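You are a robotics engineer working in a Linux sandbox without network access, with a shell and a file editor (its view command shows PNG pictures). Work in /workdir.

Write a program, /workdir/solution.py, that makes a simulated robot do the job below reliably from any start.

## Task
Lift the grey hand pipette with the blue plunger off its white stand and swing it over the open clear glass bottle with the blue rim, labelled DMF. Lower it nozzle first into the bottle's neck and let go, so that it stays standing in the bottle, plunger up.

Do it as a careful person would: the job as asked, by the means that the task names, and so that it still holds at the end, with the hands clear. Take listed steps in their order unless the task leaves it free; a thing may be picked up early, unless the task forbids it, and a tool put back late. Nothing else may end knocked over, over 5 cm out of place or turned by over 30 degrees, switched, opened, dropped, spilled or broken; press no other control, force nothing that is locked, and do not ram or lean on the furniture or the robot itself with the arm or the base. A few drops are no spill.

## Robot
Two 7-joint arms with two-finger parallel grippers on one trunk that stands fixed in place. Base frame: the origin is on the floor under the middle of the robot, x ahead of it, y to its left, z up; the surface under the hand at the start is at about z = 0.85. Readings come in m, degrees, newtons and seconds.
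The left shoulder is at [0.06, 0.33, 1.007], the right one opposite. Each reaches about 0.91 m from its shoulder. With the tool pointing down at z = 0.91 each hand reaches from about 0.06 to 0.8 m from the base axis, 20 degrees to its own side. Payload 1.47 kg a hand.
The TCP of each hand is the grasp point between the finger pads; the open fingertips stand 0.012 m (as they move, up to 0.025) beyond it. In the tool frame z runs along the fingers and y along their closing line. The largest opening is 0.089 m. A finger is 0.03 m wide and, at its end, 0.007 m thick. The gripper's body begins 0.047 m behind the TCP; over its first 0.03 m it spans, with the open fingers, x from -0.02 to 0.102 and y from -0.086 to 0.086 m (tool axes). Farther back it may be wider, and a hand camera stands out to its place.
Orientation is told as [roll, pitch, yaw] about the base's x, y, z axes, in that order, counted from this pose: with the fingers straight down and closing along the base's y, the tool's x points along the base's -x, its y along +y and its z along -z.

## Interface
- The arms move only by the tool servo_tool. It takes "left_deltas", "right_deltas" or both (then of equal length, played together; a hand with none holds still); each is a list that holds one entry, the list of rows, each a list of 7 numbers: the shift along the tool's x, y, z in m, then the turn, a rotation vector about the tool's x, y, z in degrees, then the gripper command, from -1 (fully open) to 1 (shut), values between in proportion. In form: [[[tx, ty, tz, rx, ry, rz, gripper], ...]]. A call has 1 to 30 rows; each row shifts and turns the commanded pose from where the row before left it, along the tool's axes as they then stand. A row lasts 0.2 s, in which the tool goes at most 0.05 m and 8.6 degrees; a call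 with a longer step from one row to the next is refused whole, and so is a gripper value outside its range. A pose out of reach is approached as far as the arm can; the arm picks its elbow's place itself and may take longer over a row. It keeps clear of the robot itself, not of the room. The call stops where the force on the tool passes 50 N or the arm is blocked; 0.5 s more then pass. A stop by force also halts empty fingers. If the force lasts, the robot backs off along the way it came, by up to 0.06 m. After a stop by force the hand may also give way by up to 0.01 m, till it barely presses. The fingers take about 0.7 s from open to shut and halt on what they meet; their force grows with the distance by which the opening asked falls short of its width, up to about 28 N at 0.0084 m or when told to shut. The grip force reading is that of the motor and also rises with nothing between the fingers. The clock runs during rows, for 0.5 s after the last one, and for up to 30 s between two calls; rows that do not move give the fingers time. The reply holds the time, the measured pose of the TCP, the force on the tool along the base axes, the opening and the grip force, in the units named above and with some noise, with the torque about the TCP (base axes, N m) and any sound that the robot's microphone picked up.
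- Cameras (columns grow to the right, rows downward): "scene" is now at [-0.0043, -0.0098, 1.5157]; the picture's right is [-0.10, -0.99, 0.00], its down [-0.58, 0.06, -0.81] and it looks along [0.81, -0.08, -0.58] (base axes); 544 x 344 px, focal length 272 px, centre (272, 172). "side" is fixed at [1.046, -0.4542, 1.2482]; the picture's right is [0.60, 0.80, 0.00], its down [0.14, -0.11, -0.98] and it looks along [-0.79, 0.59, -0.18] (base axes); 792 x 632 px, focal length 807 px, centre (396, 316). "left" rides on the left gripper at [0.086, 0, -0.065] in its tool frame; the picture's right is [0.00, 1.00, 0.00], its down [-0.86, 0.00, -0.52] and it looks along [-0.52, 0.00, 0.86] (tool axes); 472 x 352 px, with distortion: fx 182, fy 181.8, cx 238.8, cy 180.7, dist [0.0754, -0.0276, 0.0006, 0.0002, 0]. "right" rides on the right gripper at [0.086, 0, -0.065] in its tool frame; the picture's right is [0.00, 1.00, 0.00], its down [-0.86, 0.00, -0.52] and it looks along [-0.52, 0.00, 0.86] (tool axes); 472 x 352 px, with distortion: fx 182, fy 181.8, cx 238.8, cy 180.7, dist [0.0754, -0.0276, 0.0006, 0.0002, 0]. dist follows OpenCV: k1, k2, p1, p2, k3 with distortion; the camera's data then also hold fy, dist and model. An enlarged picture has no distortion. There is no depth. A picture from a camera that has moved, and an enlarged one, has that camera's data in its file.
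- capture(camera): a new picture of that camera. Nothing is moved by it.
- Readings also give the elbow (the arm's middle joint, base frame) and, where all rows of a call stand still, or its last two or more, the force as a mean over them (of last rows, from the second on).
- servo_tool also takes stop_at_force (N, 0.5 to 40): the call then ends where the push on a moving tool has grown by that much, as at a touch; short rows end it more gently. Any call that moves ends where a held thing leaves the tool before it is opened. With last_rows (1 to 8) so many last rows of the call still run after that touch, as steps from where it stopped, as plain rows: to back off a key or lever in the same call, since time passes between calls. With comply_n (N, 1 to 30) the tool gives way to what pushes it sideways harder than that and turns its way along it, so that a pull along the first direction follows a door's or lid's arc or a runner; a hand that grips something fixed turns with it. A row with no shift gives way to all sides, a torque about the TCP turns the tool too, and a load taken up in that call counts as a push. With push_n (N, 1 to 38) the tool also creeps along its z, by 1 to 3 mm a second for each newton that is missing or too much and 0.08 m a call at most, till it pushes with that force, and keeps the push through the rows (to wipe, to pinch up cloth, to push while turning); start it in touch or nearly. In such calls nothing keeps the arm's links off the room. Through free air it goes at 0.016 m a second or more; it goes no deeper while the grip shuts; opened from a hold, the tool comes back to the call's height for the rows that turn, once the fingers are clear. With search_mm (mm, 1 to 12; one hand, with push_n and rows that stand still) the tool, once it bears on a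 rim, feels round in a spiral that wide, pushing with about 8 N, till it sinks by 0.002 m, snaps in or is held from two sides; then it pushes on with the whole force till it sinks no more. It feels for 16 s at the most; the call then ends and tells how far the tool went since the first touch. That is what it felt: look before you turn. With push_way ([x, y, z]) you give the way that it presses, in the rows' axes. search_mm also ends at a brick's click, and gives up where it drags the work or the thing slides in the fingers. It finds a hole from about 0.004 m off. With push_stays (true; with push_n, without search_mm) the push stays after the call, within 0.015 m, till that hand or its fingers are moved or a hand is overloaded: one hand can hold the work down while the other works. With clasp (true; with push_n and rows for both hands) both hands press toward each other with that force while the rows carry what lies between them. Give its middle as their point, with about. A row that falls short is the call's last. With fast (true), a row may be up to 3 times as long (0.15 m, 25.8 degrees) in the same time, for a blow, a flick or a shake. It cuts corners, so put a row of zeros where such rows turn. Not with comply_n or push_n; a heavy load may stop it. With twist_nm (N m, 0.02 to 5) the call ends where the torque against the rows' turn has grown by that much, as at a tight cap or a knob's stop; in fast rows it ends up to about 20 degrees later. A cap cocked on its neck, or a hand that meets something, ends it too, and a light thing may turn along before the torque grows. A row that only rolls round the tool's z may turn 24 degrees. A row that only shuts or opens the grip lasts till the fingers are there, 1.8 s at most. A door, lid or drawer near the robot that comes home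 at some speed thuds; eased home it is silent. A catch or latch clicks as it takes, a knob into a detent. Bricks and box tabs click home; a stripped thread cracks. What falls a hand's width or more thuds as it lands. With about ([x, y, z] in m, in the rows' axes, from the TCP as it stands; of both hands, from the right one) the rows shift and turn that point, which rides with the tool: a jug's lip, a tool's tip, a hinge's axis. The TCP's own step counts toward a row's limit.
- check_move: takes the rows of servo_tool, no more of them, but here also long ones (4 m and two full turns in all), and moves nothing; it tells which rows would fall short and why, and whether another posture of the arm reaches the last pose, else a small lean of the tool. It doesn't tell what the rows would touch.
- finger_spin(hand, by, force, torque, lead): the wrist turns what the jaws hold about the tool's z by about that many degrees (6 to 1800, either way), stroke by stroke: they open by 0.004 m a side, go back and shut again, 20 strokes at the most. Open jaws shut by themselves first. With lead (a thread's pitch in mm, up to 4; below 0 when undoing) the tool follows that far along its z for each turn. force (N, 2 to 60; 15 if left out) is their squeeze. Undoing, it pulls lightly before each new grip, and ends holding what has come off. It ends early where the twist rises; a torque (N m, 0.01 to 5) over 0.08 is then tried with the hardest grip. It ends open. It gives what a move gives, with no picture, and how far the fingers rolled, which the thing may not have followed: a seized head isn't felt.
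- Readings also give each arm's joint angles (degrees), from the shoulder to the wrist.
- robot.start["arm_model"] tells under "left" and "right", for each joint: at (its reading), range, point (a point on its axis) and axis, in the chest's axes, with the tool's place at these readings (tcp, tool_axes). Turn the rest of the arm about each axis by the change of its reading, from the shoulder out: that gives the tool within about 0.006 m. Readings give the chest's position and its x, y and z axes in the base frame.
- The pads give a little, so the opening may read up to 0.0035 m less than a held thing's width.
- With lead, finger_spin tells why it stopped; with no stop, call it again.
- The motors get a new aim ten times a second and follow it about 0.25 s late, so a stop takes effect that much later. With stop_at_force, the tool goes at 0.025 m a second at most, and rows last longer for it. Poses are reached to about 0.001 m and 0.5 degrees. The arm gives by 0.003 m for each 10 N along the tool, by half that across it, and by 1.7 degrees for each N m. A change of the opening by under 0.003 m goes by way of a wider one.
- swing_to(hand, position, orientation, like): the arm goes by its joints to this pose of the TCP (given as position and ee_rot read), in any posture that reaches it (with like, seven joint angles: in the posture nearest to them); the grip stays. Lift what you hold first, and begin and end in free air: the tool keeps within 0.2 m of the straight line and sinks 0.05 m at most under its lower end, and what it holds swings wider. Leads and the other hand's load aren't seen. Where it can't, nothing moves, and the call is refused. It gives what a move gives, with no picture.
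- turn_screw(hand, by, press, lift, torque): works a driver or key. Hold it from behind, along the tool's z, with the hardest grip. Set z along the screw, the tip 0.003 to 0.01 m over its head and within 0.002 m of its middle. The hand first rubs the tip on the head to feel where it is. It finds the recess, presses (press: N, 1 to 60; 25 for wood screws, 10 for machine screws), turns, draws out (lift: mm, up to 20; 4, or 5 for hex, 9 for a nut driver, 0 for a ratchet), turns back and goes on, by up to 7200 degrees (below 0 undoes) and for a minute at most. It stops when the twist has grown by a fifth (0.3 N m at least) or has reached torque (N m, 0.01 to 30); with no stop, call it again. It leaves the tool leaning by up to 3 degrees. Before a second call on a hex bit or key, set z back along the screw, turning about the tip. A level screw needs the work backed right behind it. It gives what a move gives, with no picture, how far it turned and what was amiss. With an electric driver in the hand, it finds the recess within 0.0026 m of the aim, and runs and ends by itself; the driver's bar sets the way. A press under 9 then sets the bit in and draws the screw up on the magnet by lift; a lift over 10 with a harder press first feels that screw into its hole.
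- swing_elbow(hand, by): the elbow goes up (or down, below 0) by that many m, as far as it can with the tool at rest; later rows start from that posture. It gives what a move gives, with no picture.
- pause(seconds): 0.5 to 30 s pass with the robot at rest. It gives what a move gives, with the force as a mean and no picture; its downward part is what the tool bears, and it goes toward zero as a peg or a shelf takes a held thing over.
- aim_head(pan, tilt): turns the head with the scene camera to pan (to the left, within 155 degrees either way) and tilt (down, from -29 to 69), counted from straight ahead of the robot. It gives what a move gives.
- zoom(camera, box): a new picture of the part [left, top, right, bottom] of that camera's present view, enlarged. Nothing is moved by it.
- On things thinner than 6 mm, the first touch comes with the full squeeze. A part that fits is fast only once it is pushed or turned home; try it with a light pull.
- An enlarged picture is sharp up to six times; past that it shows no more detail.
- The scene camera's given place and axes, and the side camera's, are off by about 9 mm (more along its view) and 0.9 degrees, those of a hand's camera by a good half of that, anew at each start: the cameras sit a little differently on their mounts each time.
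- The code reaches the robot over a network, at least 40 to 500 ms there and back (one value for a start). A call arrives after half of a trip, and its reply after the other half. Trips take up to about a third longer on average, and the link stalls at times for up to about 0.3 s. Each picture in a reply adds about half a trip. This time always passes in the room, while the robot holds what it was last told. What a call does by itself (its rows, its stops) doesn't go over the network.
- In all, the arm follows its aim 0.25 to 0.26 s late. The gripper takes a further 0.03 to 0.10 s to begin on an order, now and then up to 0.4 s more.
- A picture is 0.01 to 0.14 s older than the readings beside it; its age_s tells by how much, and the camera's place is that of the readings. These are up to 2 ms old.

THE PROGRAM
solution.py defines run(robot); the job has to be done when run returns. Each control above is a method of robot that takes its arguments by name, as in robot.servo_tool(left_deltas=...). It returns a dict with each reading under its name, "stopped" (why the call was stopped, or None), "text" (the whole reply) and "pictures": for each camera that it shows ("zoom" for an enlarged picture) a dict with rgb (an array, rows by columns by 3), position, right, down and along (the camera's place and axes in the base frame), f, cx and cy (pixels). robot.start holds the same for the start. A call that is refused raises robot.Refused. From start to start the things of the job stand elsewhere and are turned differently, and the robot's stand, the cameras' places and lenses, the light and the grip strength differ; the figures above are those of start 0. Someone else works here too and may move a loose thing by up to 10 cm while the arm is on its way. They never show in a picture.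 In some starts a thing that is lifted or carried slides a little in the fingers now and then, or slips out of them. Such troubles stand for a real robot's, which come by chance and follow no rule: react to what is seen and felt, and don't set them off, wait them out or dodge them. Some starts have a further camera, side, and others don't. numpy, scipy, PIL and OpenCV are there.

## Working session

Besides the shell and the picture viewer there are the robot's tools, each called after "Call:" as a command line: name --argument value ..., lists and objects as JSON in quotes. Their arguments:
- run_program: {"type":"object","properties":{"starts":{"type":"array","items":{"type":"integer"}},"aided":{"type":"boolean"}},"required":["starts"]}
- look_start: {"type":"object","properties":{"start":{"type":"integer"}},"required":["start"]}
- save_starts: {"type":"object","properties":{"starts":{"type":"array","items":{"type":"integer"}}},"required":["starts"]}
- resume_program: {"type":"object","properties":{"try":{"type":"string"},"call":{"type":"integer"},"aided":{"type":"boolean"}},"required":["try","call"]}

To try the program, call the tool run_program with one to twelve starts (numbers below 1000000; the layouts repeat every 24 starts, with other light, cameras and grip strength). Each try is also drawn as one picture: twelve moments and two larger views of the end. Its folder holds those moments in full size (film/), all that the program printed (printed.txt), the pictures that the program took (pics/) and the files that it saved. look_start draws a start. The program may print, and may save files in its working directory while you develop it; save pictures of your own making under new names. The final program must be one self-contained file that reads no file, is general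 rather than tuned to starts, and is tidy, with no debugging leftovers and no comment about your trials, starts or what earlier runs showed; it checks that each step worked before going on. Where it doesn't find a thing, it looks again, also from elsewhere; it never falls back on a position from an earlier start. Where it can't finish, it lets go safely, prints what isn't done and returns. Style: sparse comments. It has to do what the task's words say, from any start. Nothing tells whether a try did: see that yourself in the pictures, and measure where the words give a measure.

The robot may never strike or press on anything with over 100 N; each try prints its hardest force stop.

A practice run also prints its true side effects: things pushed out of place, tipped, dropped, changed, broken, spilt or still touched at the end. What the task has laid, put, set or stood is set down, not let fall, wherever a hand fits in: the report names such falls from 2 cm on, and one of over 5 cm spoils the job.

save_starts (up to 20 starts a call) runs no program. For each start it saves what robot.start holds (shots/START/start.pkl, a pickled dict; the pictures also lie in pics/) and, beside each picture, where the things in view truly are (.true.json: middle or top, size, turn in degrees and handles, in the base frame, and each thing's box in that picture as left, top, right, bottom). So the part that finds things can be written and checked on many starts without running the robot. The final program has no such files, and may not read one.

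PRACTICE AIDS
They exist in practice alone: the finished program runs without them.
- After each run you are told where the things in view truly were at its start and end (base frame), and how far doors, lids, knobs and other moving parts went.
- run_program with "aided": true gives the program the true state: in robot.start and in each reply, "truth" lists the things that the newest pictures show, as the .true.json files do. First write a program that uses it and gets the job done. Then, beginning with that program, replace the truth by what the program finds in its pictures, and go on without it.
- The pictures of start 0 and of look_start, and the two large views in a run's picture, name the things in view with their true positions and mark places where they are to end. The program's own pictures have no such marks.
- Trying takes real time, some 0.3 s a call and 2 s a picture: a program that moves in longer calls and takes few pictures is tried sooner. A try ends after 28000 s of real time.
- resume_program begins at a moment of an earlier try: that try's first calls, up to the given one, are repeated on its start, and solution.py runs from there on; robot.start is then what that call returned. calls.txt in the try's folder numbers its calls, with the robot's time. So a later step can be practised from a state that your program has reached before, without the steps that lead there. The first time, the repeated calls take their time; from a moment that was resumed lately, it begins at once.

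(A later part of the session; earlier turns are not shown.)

View /workdir/pics/m_scene0.png

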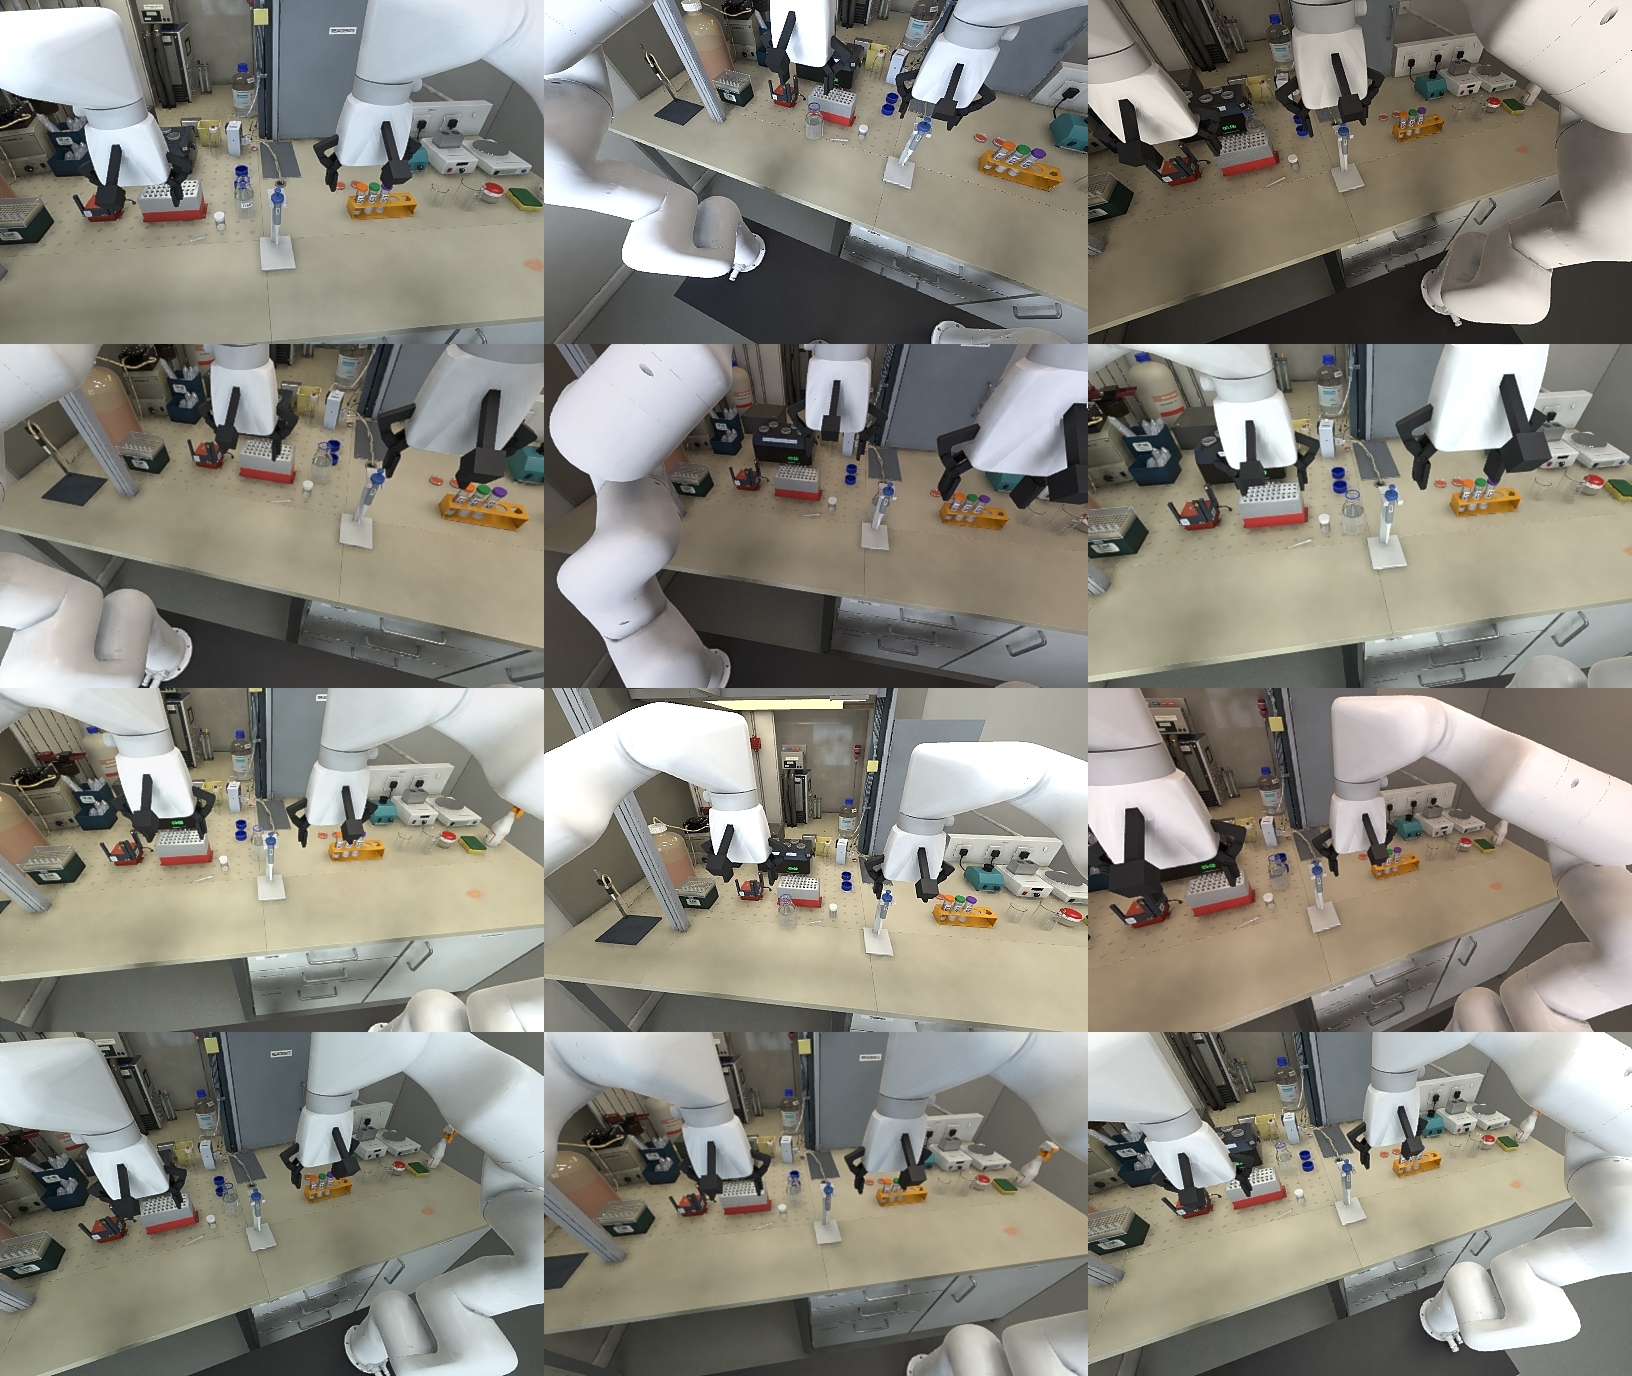

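View /workdir/pics/m_scene1.png

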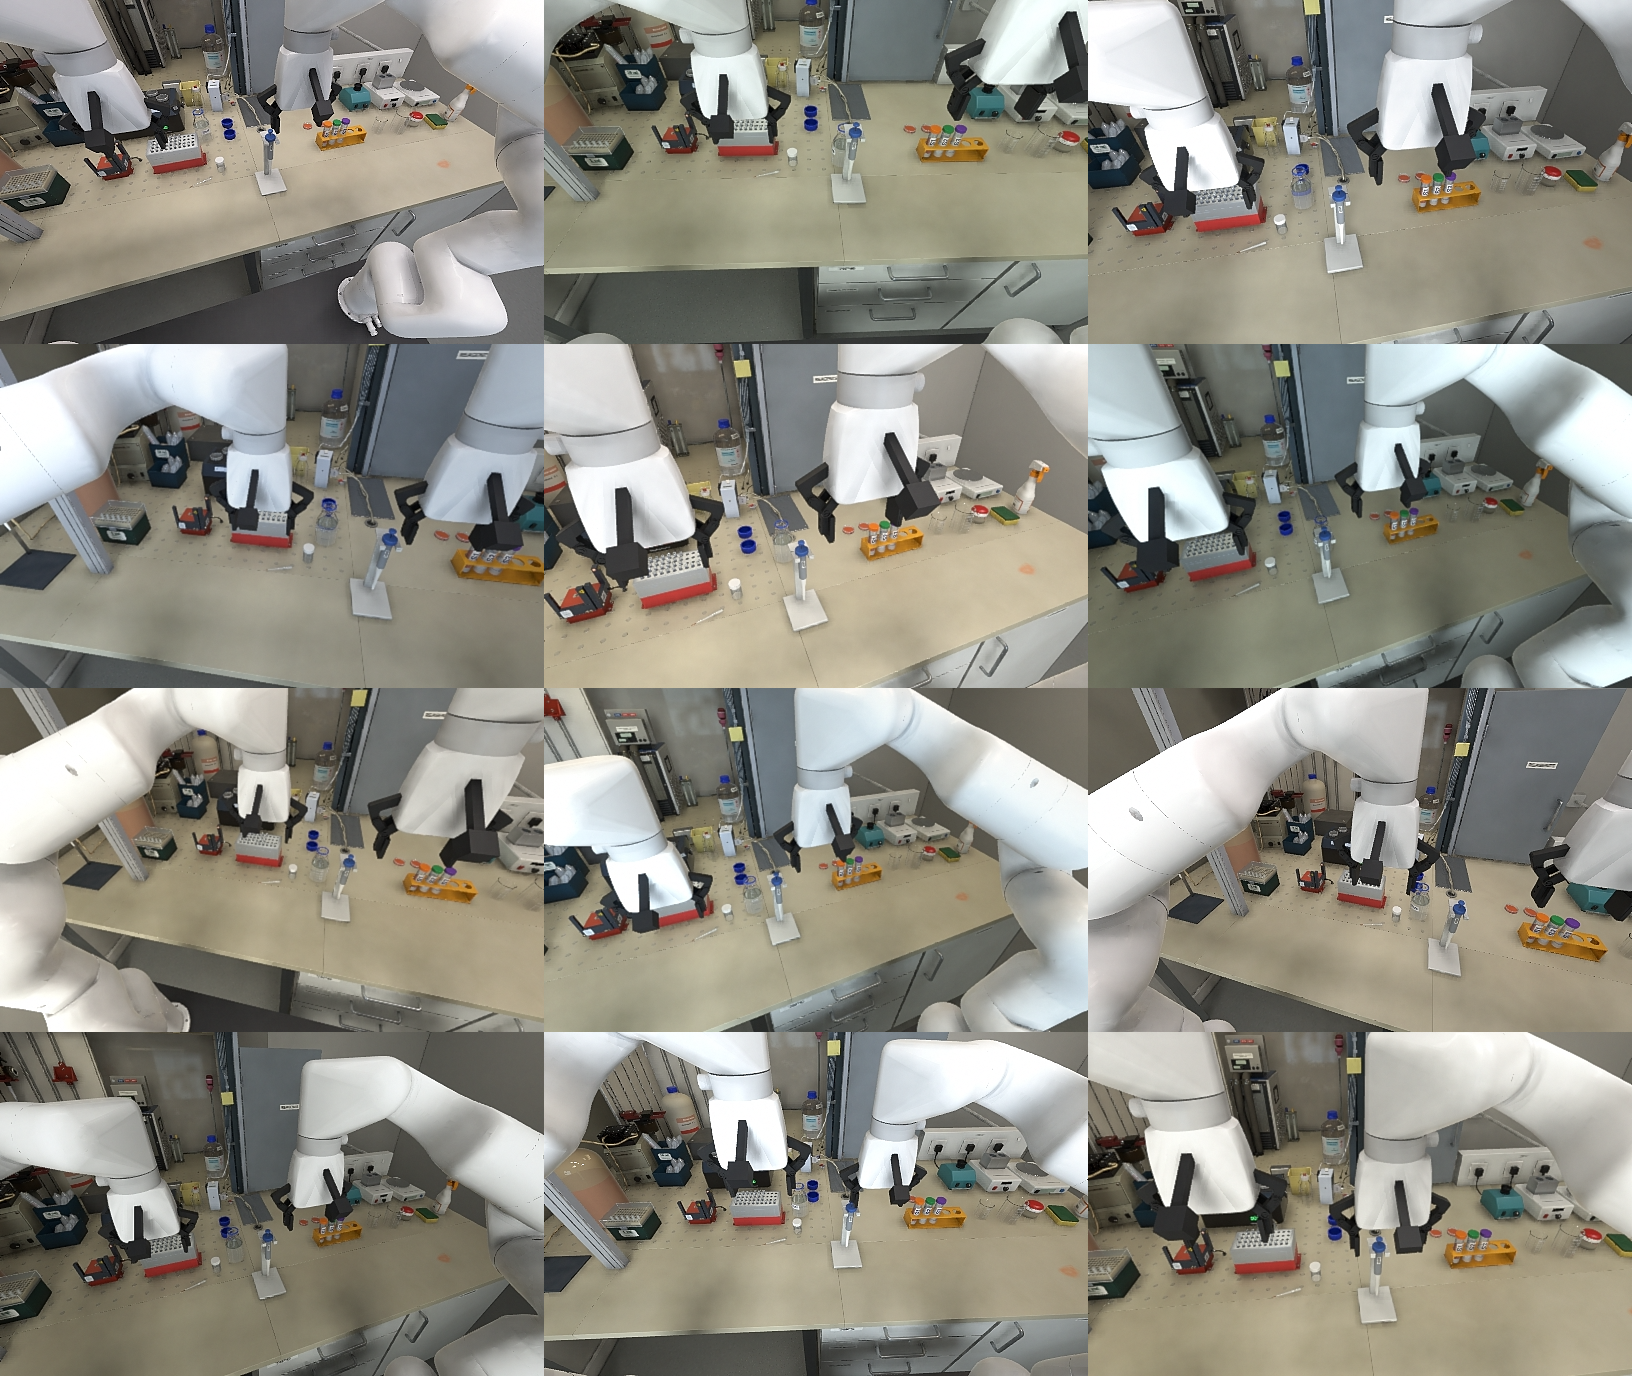

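```bash
cd /workdir; cat > summ.py <<'E'
import pickle,json,glob,sys
import numpy as np
for s in range(24):
    d=pickle.load(open(f'shots/{s}/start.pkl','rb'))
    th={}
    for f in glob.glob(f'shots/{s}/pics/*.true.json'):
        for t in json.load(open(f))['things']: th[t['name']]=t
    p=th['hand pipette'];b=th['glass bottle'];st=th.get('pipette stand',{})
    print(s,'pip',p['centre'],p['yaw'],'stand',st.get('yaw'),'bot',b['centre'],b['yaw'],'d %.3f'%np.hypot(p['centre'][0]-b['centre'][0],p['centre'][1]-b['centre'][1]),len(d['pictures']), th.get('sample pot cap',{}).get('centre'), 'dR %.3f dL %.3f'%(np.hypot(b['centre'][0]-.06,b['centre'][1]+.33),np.hypot(b['centre'][0]-.06,b['centre'][1]-.33)))
E
python3 summ.py
python3 -c "
from PIL import Image
import json
im=Image.new('RGB',(1600,1400))
k=0
for s in range(24):
    th={t['name']:t for t in json.load(open(f'shots/{s}/pics/000_side.true.json'))['things']}
    t=th.get('pipette stand')
    if not t or 'box' not in t: continue
    b=t['box']; cx=(b[0]+b[2])//2; h=b[3]-b[1]
    print(s,b)
    c=Image.open(f'shots/{s}/pics/000_side.png').crop((cx-100,b[1]-50,cx+100,b[1]+300)).resize((400,700),Image.LANCZOS)
    if k<8: im.paste(c,((k%4)*400,(k//4)*700))
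    k+=1
im.save('pics/m_side.png')
"
```

```text
0 pip [0.5, -0.07, 0.985] -90.0 stand -90.0 bot [0.688, 0.023, 0.921] -115.0 d 0.210 4 [0.619, 0.104, 0.901] dR 0.720 dL 0.699
1 pip [0.5, -0.07, 0.985] -90.0 stand -90.0 bot [0.561, 0.291, 0.921] 88.0 d 0.366 4 [0.619, 0.104, 0.901] dR 0.798 dL 0.503
2 pip [0.5, -0.17, 0.985] -90.0 stand -90.0 bot [0.846, 0.124, 0.921] -38.0 d 0.454 4 None dR 0.908 dL 0.813
3 pip [0.5, -0.12, 0.985] -90.0 stand -90.0 bot [0.72, 0.022, 0.921] -29.0 d 0.262 4 [0.619, 0.054, 0.901] dR 0.748 dL 0.728
4 pip [0.55, -0.12, 0.985] -90.0 stand -90.0 bot [0.659, -0.132, 0.921] -2.0 d 0.110 4 None dR 0.631 dL 0.756
5 pip [0.5, -0.17, 0.985] -90.0 stand -90.0 bot [0.613, -0.086, 0.921] 88.0 d 0.141 4 [0.619, 0.004, 0.901] dR 0.604 dL 0.692
6 pip [0.55, -0.07, 0.985] -90.0 stand -90.0 bot [0.738, -0.039, 0.921] 91.0 d 0.191 4 None dR 0.738 dL 0.772
7 pip [0.55, -0.17, 0.985] -90.0 stand -90.0 bot [0.605, 0.191, 0.921] -2.0 d 0.365 4 None dR 0.754 dL 0.562
8 pip [0.55, -0.12, 0.985] -90.0 stand -90.0 bot [0.784, 0.007, 0.921] 44.0 d 0.266 4 None dR 0.799 dL 0.793
9 pip [0.5, -0.12, 0.985] -90.0 stand -90.0 bot [0.688, -0.043, 0.921] -60.0 d 0.203 4 [0.619, 0.054, 0.901] dR 0.690 dL 0.730
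10 pip [0.55, -0.12, 0.985] -90.0 stand -90.0 bot [0.748, -0.001, 0.921] 99.0 d 0.231 4 [0.669, 0.054, 0.901] dR 0.763 dL 0.763
11 pip [0.5, -0.17, 0.985] -90.0 stand -90.0 bot [0.836, 0.031, 0.921] 136.0 d 0.392 4 [0.619, 0.004, 0.901] dR 0.856 dL 0.832
12 pip [0.5, -0.17, 0.985] -90.0 stand -90.0 bot [0.843, 0.054, 0.921] -108.0 d 0.410 4 [0.619, 0.004, 0.901] dR 0.872 dL 0.830
13 pip [0.55, -0.12, 0.985] -90.0 stand -90.0 bot [0.677, -0.113, 0.921] 145.0 d 0.127 4 [0.669, 0.054, 0.901] dR 0.654 dL 0.760
14 pip [0.5, -0.07, 0.985] -90.0 stand -90.0 bot [0.733, 0.035, 0.921] 77.0 d 0.256 4 [0.619, 0.104, 0.901] dR 0.766 dL 0.735
15 pip [0.5, -0.17, 0.985] -90.0 stand -90.0 bot [0.722, -0.049, 0.921] 130.0 d 0.253 4 [0.619, 0.004, 0.901] dR 0.719 dL 0.763
16 pip [0.5, -0.17, 0.985] -90.0 stand None bot [0.739, -0.173, 0.921] 69.0 d 0.239 4 None dR 0.697 dL 0.845
17 pip [0.5, -0.12, 0.985] -90.0 stand -90.0 bot [0.677, -0.138, 0.921] 161.0 d 0.178 4 None dR 0.646 dL 0.774
18 pip [0.5, -0.12, 0.985] -90.0 stand -90.0 bot [0.639, -0.05, 0.921] -41.0 d 0.156 4 [0.619, 0.054, 0.901] dR 0.643 dL 0.693
19 pip [0.55, -0.12, 0.985] -90.0 stand -90.0 bot [0.687, -0.044, 0.921] 121.0 d 0.157 4 [0.669, 0.054, 0.901] dR 0.689 dL 0.730
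20 pip [0.5, -0.12, 0.985] -90.0 stand -90.0 bot [0.672, -0.028, 0.921] -170.0 d 0.195 4 None dR 0.682 dL 0.709
21 pip [0.5, -0.17, 0.985] -90.0 stand -90.0 bot [0.665, -0.077, 0.921] 18.0 d 0.189 4 [0.619, 0.004, 0.901] dR 0.656 dL 0.729
22 pip [0.5, -0.12, 0.985] -90.0 stand -90.0 bot [0.731, 0.046, 0.921] -168.0 d 0.284 4 [0.619, 0.054, 0.901] dR 0.769 dL 0.729
23 pip [0.5, -0.12, 0.985] -90.0 stand -90.0 bot [0.804, 0.227, 0.921] -19.0 d 0.461 4 None dR 0.929 dL 0.751
0 [308, 382, 472, 632]
1 [237, 450, 347, 632]
2 [174, 391, 329, 632]
3 [209, 390, 376, 632]
4 [280, 388, 442, 632]
5 [211, 363, 368, 611]
6 [279, 362, 437, 624]
7 [113, 343, 273, 610]
8 [317, 352, 448, 587]
9 [254, 329, 405, 582]
10 [285, 407, 415, 632]
11 [275, 266, 396, 465]
12 [211, 245, 326, 448]
13 [381, 386, 552, 632]
14 [281, 393, 449, 632]
15 [294, 353, 436, 586]
17 [269, 386, 427, 632]
18 [286, 398, 434, 632]
19 [361, 415, 475, 632]
20 [332, 371, 450, 567]
21 [313, 331, 411, 505]
22 [339, 366, 491, 622]
23 [230, 249, 342, 434]
```

View /workdir/pics/m_side.png

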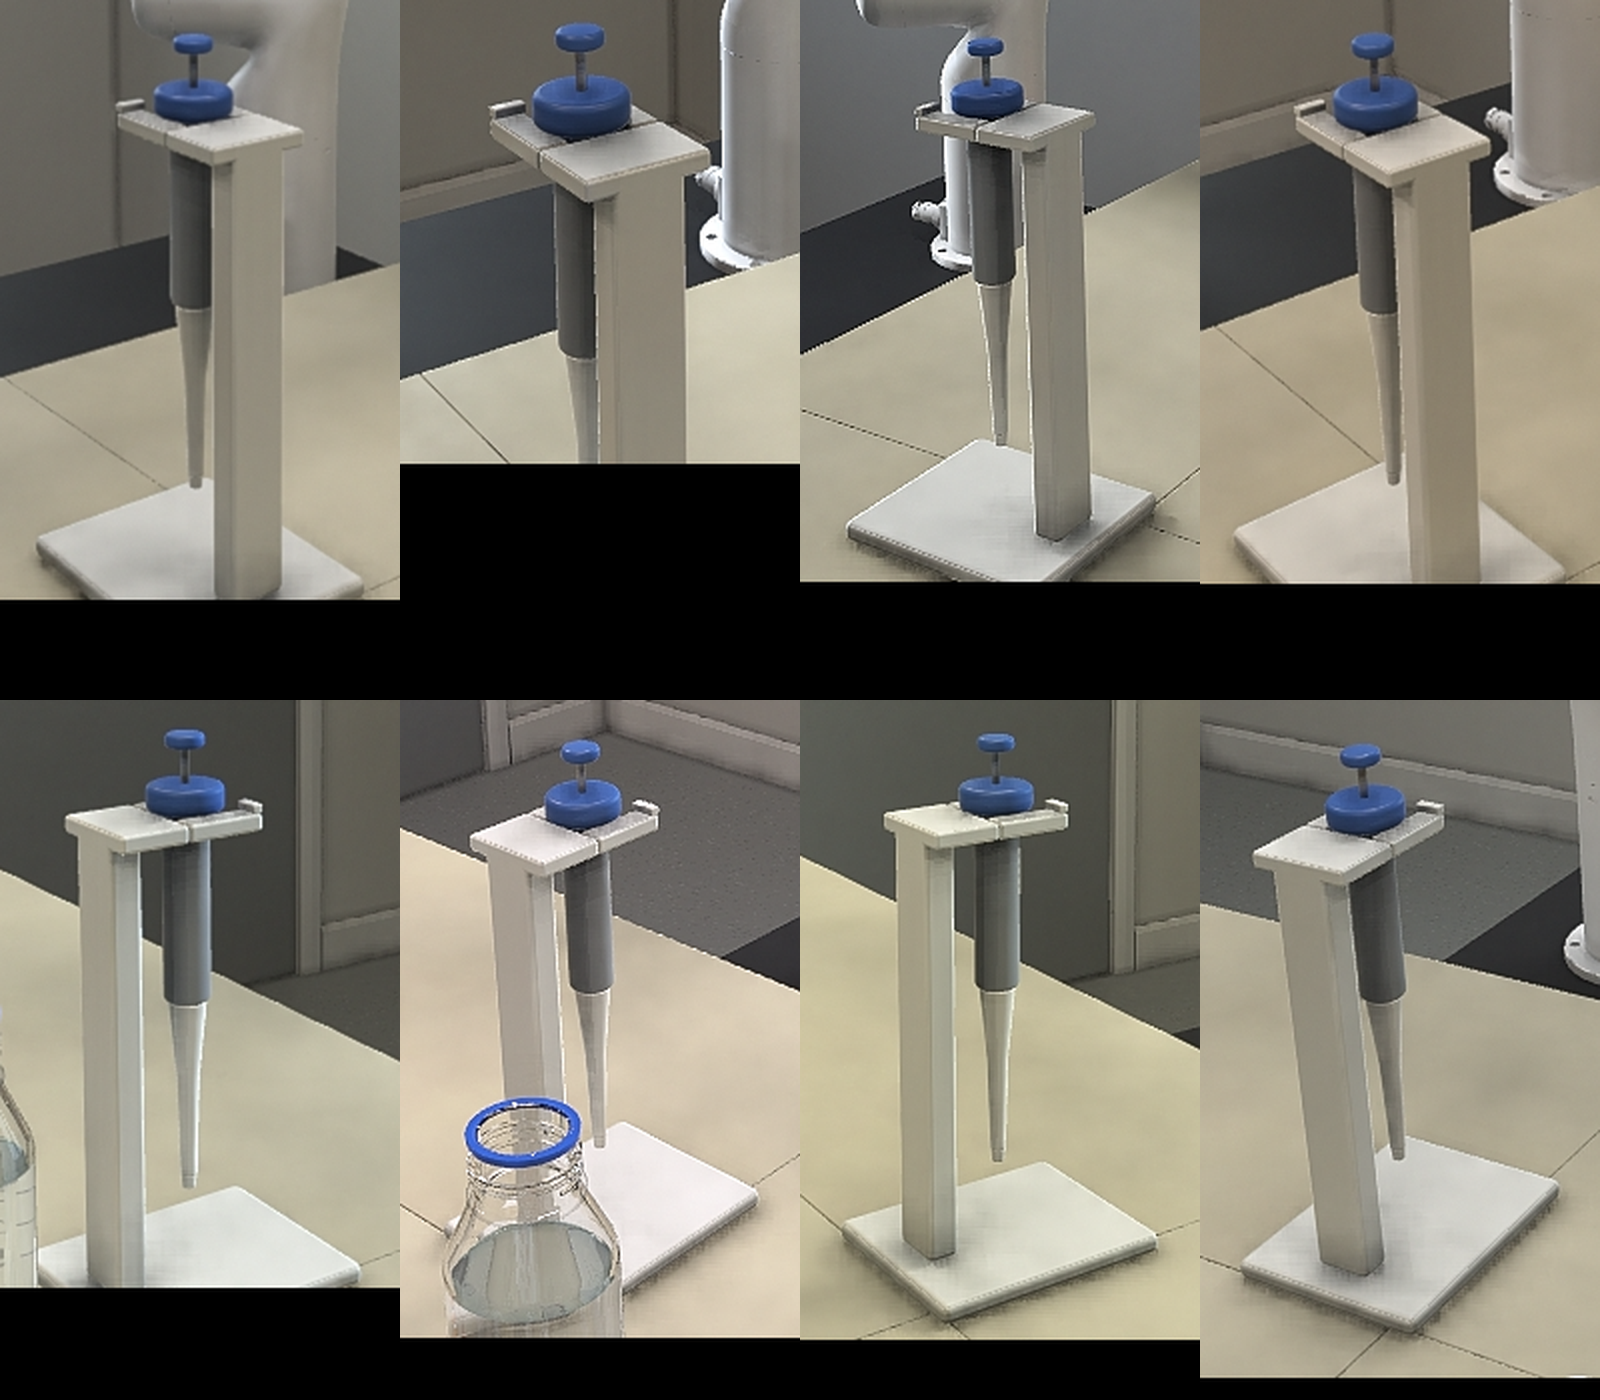

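```bash
cd /workdir; cat > solution.py <<'E'
import numpy as np, time
def run(robot):
    for t in robot.start.get('truth',[]): print(t)
    def box(p,c,h):
        d=np.array(c)-p['position']; z=d@p['along']
        u=p['cx']+p['f']*(d@p['right'])/z; v=p['cy']+p['f']*(d@p['down'])/z; r=p['f']*h/z
        return [int(u-r),int(v-r),int(u+r),int(v+r)]
    T={t['name']:t for t in robot.start['truth']}
    P=np.array(T['hand pipette']['centre']);B=np.array(T['glass bottle']['centre'])
    s=robot.start['pictures']['side']
    for c,h in ((P+[0,0,.085],.06),(P,.13),(B+[0,0,.05],.05),(B,.09)):
        b=box(s,c,h); b[3]=min(b[3],631)
        r=robot.zoom(camera='side',box=b)
        print(r['text']); print({k:(v if k!='rgb' else v.shape) for k,v in r['pictures']['zoom'].items()})
    s=robot.start['pictures']['scene']
    r=robot.zoom(camera='scene',box=box(s,(P+B)/2,.2))
    print({k:(v if k!='rgb' else v.shape) for k,v in r['pictures']['zoom'].items()})
    r=robot.zoom(camera='right',box=[100,170,380,352])
    print({k:(v if k!='rgb' else v.shape) for k,v in r['pictures']['zoom'].items()})
    r=robot.servo_tool(right_deltas=[[[0,0,-.01,0,0,0,0.5]]*3])
    print(r['text'],list(r),list(r['pictures']))
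    r=robot.check_move(right_deltas=[[[0,0,-.6,0,0,0,0.5]]])
    print(r)
    r=robot.swing_to(hand='right',position=[.3,-.3,1.25],orientation=[0,70,180])
    print(r['text'])
    r=robot.capture(camera='right')
    print(r['text'],{k:(v if k!='rgb' else v.shape) for k,v in r['pictures']['right'].items()})
E
```

```text
(no output)
```

Call:
run_program --starts '[5]' --aided true

```text
start 5: the program crashed; ended at 2 s after 9 calls; force stops 0; side effects: none; picture: runs/003_start5/film.png
truly, at the start (base frame, m): hand pipette middle [0.5, -0.17, 0.985], turned -90.0 degrees; glass bottle middle [0.613, -0.086, 0.921], turned 88.0 degrees; pipette plunger middle [0.5, -0.17, 1.096], slid to -0.0 (shut 0.0, open 0.014); sample pot cap middle [0.619, 0.004, 0.901], turned -90.0 degrees; used pipette tip middle [0.567, 0.093, 0.853], turned -160.0 degrees; pipette stand middle [0.5, -0.17, 0.959], turned -90.0 degrees; sample pot middle [0.619, 0.004, 0.877], turned -90.0 degrees; vial rack middle [0.701, 0.165, 0.93], turned -90.0 degrees
truly, at the end (base frame, m): hand pipette middle [0.5, -0.17, 0.985], turned -90.0 degrees; glass bottle middle [0.613, -0.086, 0.921], turned 88.0 degrees; pipette plunger middle [0.5, -0.17, 1.096], slid to -0.0 (shut 0.0, open 0.014); sample pot cap middle [0.619, 0.004, 0.901], turned -90.0 degrees; used pipette tip middle [0.567, 0.093, 0.853], turned -160.0 degrees; pipette stand middle [0.5, -0.17, 0.959], turned -90.0 degrees; glass vial middle [0.67, 0.202, 0.943], turned -86.0 degrees; sample pot middle [0.619, 0.004, 0.877], turned -90.0 degrees; glass vial middle [0.67, 0.218, 0.943], turned -73.0 degrees; glass vial middle [0.67, 0.235, 0.943], turned -110.0 degrees; vial rack middle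 [0.701, 0.165, 0.93], turned -90.0 degrees; glass vial middle [0.691, 0.218, 0.943], turned -70.0 degrees; glass vial middle [0.691, 0.235, 0.943], turned -107.0 degrees
truly, parts that move: pipette plunger slides from 0 (shut) to 14 (open) mm: -0 at the start, -0 to -0 on the way, -0 at the end
e', 'centre': [0.5, -0.17, 0.985], 'size': [0.034, 0.034, 0.183], 'yaw': -90.0, 'tilt': 180, 'foot_top_z': [0.894, 1.077]}, {'name': 'glass bottle', 'centre': [0.613, -0.086, 0.921], 'size': [0.07, 0.07, 0.143], 'yaw': 88.0, 'tilt': 0, 'foot_top_z': [0.85, 0.993]}, {'name': 'pipette plunger', 'centre': [0.5, -0.17, 1.096], 'handles': [[0.5, -0.17, 1.099]], 'moves': 'slides', 'axis': [0.0, 0.0, -1.0], 'now': -0.0, 'shut_open': [0.0, 0.014]}, {'name': 'sample pot cap', 'centre': [0.619, 0.004, 0.901], 'size': [0.034, 0.034, 0.012], 'yaw': -90.0, 'tilt': 0, 'foot_top_z': [0.895, 0.907]}, {'name': 'used pipette tip', 'centre': [0.567, 0.093, 0.853], 'size': [0.01, 0.01, 0.088], 'yaw': -160.0, 'tilt': 93, 'foot_top_z': [0.844, 0.862]}, {'name': 'pipette stand', 'centre': [0.5, -0.17, 0.959], 'size': [0.1, 0.12, 0.219], 'yaw': -90.0, 'tilt': 0, 'foot_top_z': [0.85, 1.069]}, {'name': 'glass vial', 'centre': [0.67, 0.202, 0.943], 'size': [0.009, 0.009, 0.06], 'yaw': -86.0, 'tilt': 0, 'foot_top_z': [0.914, 0.973]}, {'name': 'sample pot', 'centre': [0.619, 0.004, 0.877], 'size': [0.032, 0.032, 0.054], 'yaw': -90.0, 'tilt': 0, 'foot_top_z': [0.85, 0.904]}, {'name': 'glass vial', 'centre': [0.67, 0.218, 0.943], 'size': [0.009, 0.009, 0.06], 'yaw': -73.0, 'tilt': 0, 'foot_top_z': [0.914, 0.973]}, {'name': 'glass vial', 'centre': [0.67, 0.235, 0.943], 'size': [0.009, 0.009, 0.06], 'yaw': -110.0, 'tilt': 0, 'foot_top_z': [0.914, 0.973]}, {'name': 'vial rack', 'centre': [0.701, 0.165, 0.93],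 'size': [0.186, 0.092, 0.057], 'yaw': -90.0, 'tilt': 0, 'foot_top_z': [0.902, 0.959]}, {'name': 'glass vial', 'centre': [0.691, 0.218, 0.943], 'size': [0.009, 0.009, 0.06], 'yaw': -70.0, 'tilt': 0, 'foot_top_z': [0.914, 0.973]}, {'name': 'glass vial', 'centre': [0.691, 0.235, 0.943], 'size': [0.009, 0.009, 0.06], 'yaw': -107.0, 'tilt': 0, 'foot_top_z': [0.914, 0.973]}], 'pictures': {}}
Traceback (most recent call last):
  File "solution.py", line 24, in run
    r=robot.swing_to(hand='right',position=[.3,-.3,1.25],orientation=[0,70,180])
Refused: it found no way there; nothing moved
```

```bash
cd /workdir; ls -R runs/003_start5 | head -60; cat runs/003_start5/calls.txt; grep -v "^{'name'" runs/003_start5/printed.txt | cut -c1-700 | head -150
```

```text
runs/003_start5:
calls.txt
film
film.png
pics
printed.txt
solution.py

runs/003_start5/film:
00_0s.png
01_0s.png
02_0s.png
03_0s.png
04_0s.png
05_0s.png
06_2s.png
07_2s.png
08_2s.png
09_2s.png
10_2s.png
11_2s.png

runs/003_start5/pics:
000_left.json
000_left.png
000_right.json
000_right.png
000_scene.json
000_scene.png
000_side.json
000_side.png
001_zoom.json
001_zoom.png
002_zoom.json
002_zoom.png
003_zoom.json
003_zoom.png
004_zoom.json
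004_zoom.png
005_zoom.json
005_zoom.png
006_zoom.json
006_zoom.png
1 0.1 s zoom
2 0.2 s zoom
3 0.3 s zoom
4 0.4 s zoom
5 0.5 s zoom
6 0.7 s zoom
7 1.9 s servo_tool
8 1.9 s check_move
4.72 times; it has an f, cx and cy of its own
{'position': array([0.9843, 0.3755, 1.3626]), 'right': array([-0.6492,  0.7606,  0.    ]), 'down': array([ 0.2583,  0.2204, -0.9406]), 'along': array([-0.7155, -0.6106, -0.3395]), 'f': 4094.8, 'cx': 926.6, 'cy': 160.4, 'age_s': 0.044, 'rgb': (632, 792, 3)}
2.27 times; it has an f, cx and cy of its own
{'position': array([0.9843, 0.3755, 1.3626]), 'right': array([-0.6492,  0.7606,  0.    ]), 'down': array([ 0.2583,  0.2204, -0.9406]), 'along': array([-0.7155, -0.6106, -0.3395]), 'f': 1966.7, 'cx': 641.8, 'cy': 49.8, 'age_s': 0.054, 'rgb': (632, 792, 3)}
4.98 times; it has an f, cx and cy of its own
{'position': array([0.9843, 0.3755, 1.3626]), 'right': array([-0.6492,  0.7606,  0.    ]), 'down': array([ 0.2583,  0.2204, -0.9406]), 'along': array([-0.7155, -0.6106, -0.3395]), 'f': 4320.5, 'cx': 1097.7, 'cy': -766.4, 'age_s': 0.04, 'rgb': (632, 792, 3)}
3.54 times; it has an f, cx and cy of its own
{'position': array([0.9843, 0.3755, 1.3626]), 'right': array([-0.6492,  0.7606,  0.    ]), 'down': array([ 0.2583,  0.2204, -0.9406]), 'along': array([-0.7155, -0.6106, -0.3395]), 'f': 3069.7, 'cx': 880.4, 'cy': -485.3, 'age_s': 0.026, 'rgb': (632, 792, 3)}
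{'position': array([-0.0105, -0.0134,  1.5037]), 'right': array([-0.1455, -0.9894,  0.    ]), 'down': array([-0.671 ,  0.0987, -0.7348]), 'along': array([ 0.727 , -0.1069, -0.6782]), 'f': 688.4, 'cx': 247.1, 'cy': 162.0, 'age_s': 0.037, 'rgb': (344, 544, 3)}
{'position': array([ 0.175 , -0.1858,  1.3612]), 'right': array([-1.2e-03,  1.0e+00, -5.0e-04]), 'down': array([0.8563, 0.0014, 0.5165]), 'along': array([ 5.165e-01,  2.000e-04, -8.563e-01]), 'f': 317.0, 'cx': 234.1, 'cy': 41.7, 'age_s': 0.043, 'rgb': (351, 472, 3)}
clock: 1.9
left_position: [0.3846, 0.0736, 1.2174]
left_ee_rot: [0.0, 0.0, 0.0]
left_contact_force: [-0.2, -0.1, 0.3]
left_torque: [0.02, 0.04, 0.02]
left_grip_width: 0.089
left_finger_force: 0.1
left_joint angles: [36.3, -5.3, 1.9, 80.8, 0.2, 104.5, -141.8]
left_elbow: [0.0791, 0.3134, 1.3038]
right_position: [0.2611, -0.1851, 1.3266]
right_ee_rot: [0.1, -0.1, 0.0]
right_contact_force: [0.4, -0.1, 0.3]
right_torque: [-0.01, 0.02, 0.0]
right_grip_width: 0.0225
right_finger_force: 0.2
right_joint angles: [55.4, -20.5, -10.8, 71.6, -4.8, 128.3, -137.7]
right_elbow: [0.0372, -0.3819, 1.3014]
right joints allow a turn about the tool's z of: [360.0, -40.0]
chest position: [-0.0, 0.0, 1.0071]
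chest axes: [[1.0, 0.0, 0.0], [0.0, 1.0, 0.0], [0.0, 0.0, 1.0]]
head pan, tilt: [-8.4, 42.7] ['stopped', 'text', 'clock', 'left_position', 'left_ee_rot', 'left_contact_force', 'left_torque', 'left_grip_width', 'left_finger_force', 'left_joint angles', 'left_elbow', 'right_position', 'right_ee_rot', 'right_contact_force', 'right_torque', 'right_grip_width', 'right_finger_force', 'right_joint angles', 'right_elbow', "right joints allow a turn about the tool's z of", 'chest position', 'chest axes', 'head pan, tilt', 'truth', 'pictures'] []
{'stopped': None, 'text': 'right hand would fall short: row 1 (row 1: the arm is stretched; short by 0.541 m and 0.0 degrees; no clear posture reaches the last pose from here)', 'right hand would fall short': 'row 1 (row 1: the arm is stretched; short by 0.541 m and 0.0 degrees; no clear posture reaches the last pose from here)', 'truth': [{'name': 'hand pipette', 'centre': [0.5, -0.17, 0.985], 'size': [0.034, 0.034, 0.183], 'yaw': -90.0, 'tilt': 180, 'foot_top_z': [0.894, 1.077]}, {'name': 'glass bottle', 'centre': [0.613, -0.086, 0.921], 'size': [0.07, 0.07, 0.143], 'yaw': 88.0, 'tilt': 0, 'foot_top_z': [0.85, 0.993]}, {'name': 'pipette plunger', 'centre': [0.5, -0.17, 1.096], 'handles': [
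Traceback (most recent call last):
  File "solution.py", line 24, in run
    r=robot.swing_to(hand='right',position=[.3,-.3,1.25],orientation=[0,70,180])
Refused: it found no way there; nothing moved
```

View /workdir/runs/003_start5/pics/001_zoom.png

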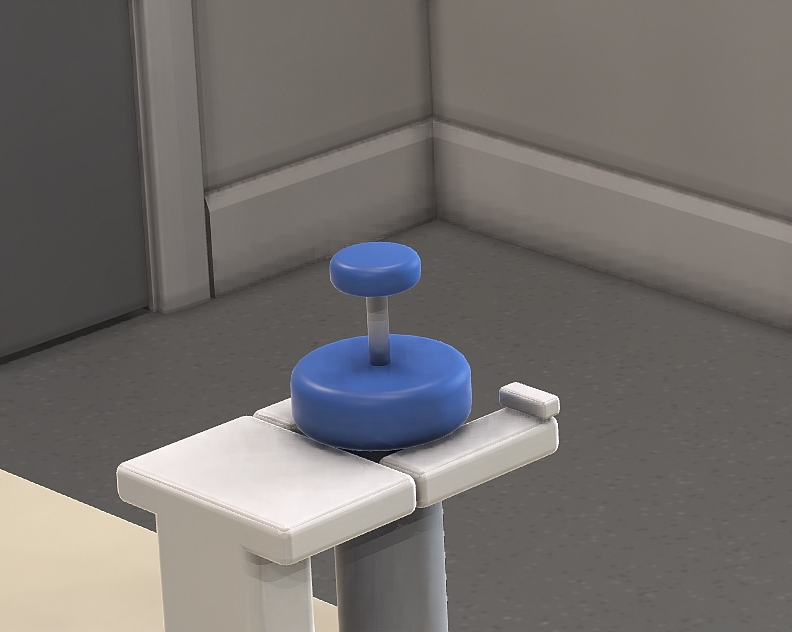

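View /workdir/runs/003_start5/pics/004_zoom.png

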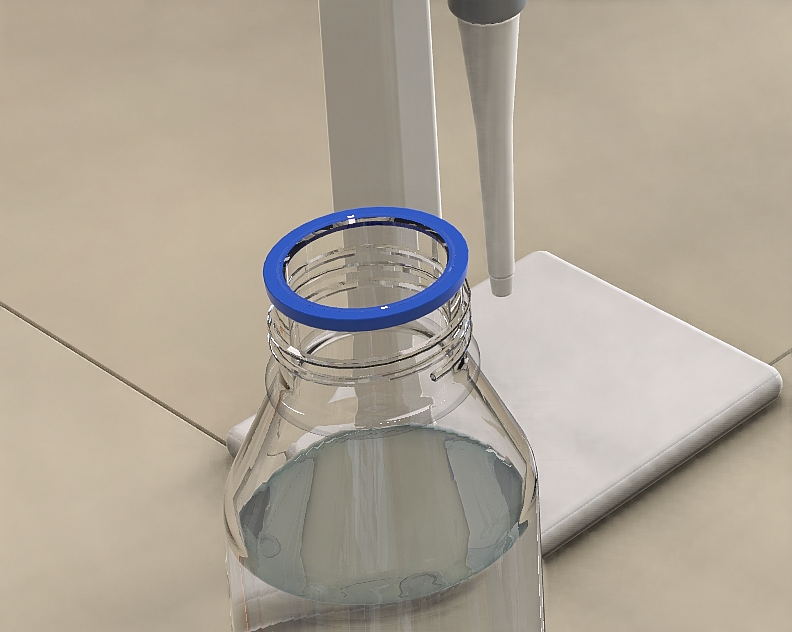

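View /workdir/runs/003_start5/pics/005_zoom.png

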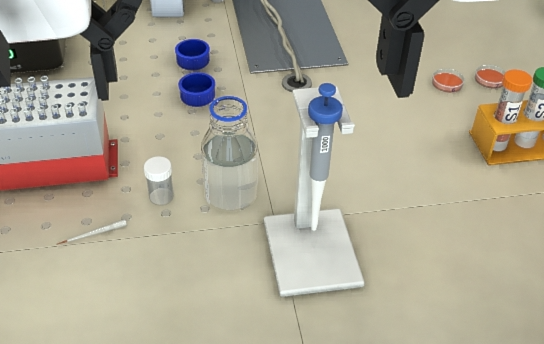

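View /workdir/runs/003_start5/pics/006_zoom.png

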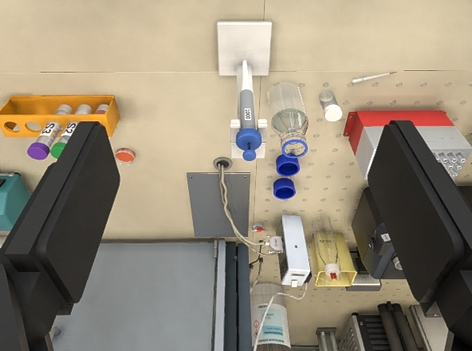

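```bash
cd /workdir; cat > meas.py <<'E'
import json,numpy as np
def cam(f):
    c=json.load(open(f)); return {k:np.array(v) for k,v in c.items()}
def ray(c,u,v): return c['along']+c['right']*(u-c['cx'])/c['f']+c['down']*(v-c['cy'])/c['f']
def proj(c,p):
    d=p-c['position'];z=d@c['along'];return np.array([c['cx']+c['f']*(d@c['right'])/z,c['cy']+c['f']*(d@c['down'])/z])
c=cam('runs/003_start5/pics/001_zoom.json')
off=np.array([379.5,363])-proj(c,np.array([.5,-.17,1.077])); print(off)
def onz(u,v,z):
    r=ray(c,u-off[0],v-off[1]); return c['position']+r*(z-c['position'][2])/r[2]-[.5,-.17,0]
for n,p in dict(backL=(118,466),backR=(289,531),frontR=(558,418),frontL=(250,416),seam=(415,477),pronginner=(381,461)).items(): print(n,onz(*p,1.065).round(4))
for n,p in dict(a=(500,388),b=(545,403),c=(560,398),d=(514,382)).items(): print(n,onz(*p,1.069).round(4))
print('px per mm vertical',proj(c,np.array([.5,-.17,1.076]))-proj(c,np.array([.5,-.17,1.077])))
c=cam('runs/003_start5/pics/004_zoom.json')
B=np.array([.613,-.086,.993]); z=(B-c['position'])@c['along']; print('rim outer',205*z/c['f'],'inner',162*z/c['f'],'neck',150*z/c['f'], 'thick', 13*z/c['f']/.85)
P=np.array([.5,-.17,.98]); z=(P-c['position'])@c['along']; print('body',79*z/c['f'],'nozzle top',62*z/c['f'],'tip',22*z/c['f'])
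print(proj(c,np.array([.5,-.17,.894])),proj(c,np.array([.5,-.17,.98])))
E
python3 meas.py
```

```text
[-17.16508723  79.67339585]
backL [ 0.0465 -0.0213  1.065 ]
backR [0.0457 0.0254 1.065 ]
frontR [-0.0231  0.0242  1.065 ]
frontL [ 0.0144 -0.0213  1.065 ]
seam [0.0143 0.0245 1.065 ]
pronginner [0.0132 0.0141 1.065 ]
a [-0.0198  0.012   1.069 ]
b [-0.02   0.024  1.069]
c [-0.0237  0.0244  1.069 ]
d [-0.0237  0.0118  1.069 ]
px per mm vertical [0.23157805 4.90389627]
rim outer 0.04493987401048963 inner 0.03551346141316741 neck 0.03288283464182168 thick 0.003352759610538681
body 0.02083260264846728 nozzle top 0.016349637521581917 tip 0.005801484281851647
[512.55902364 230.04190455] [499.29161935 -50.90862401]
```

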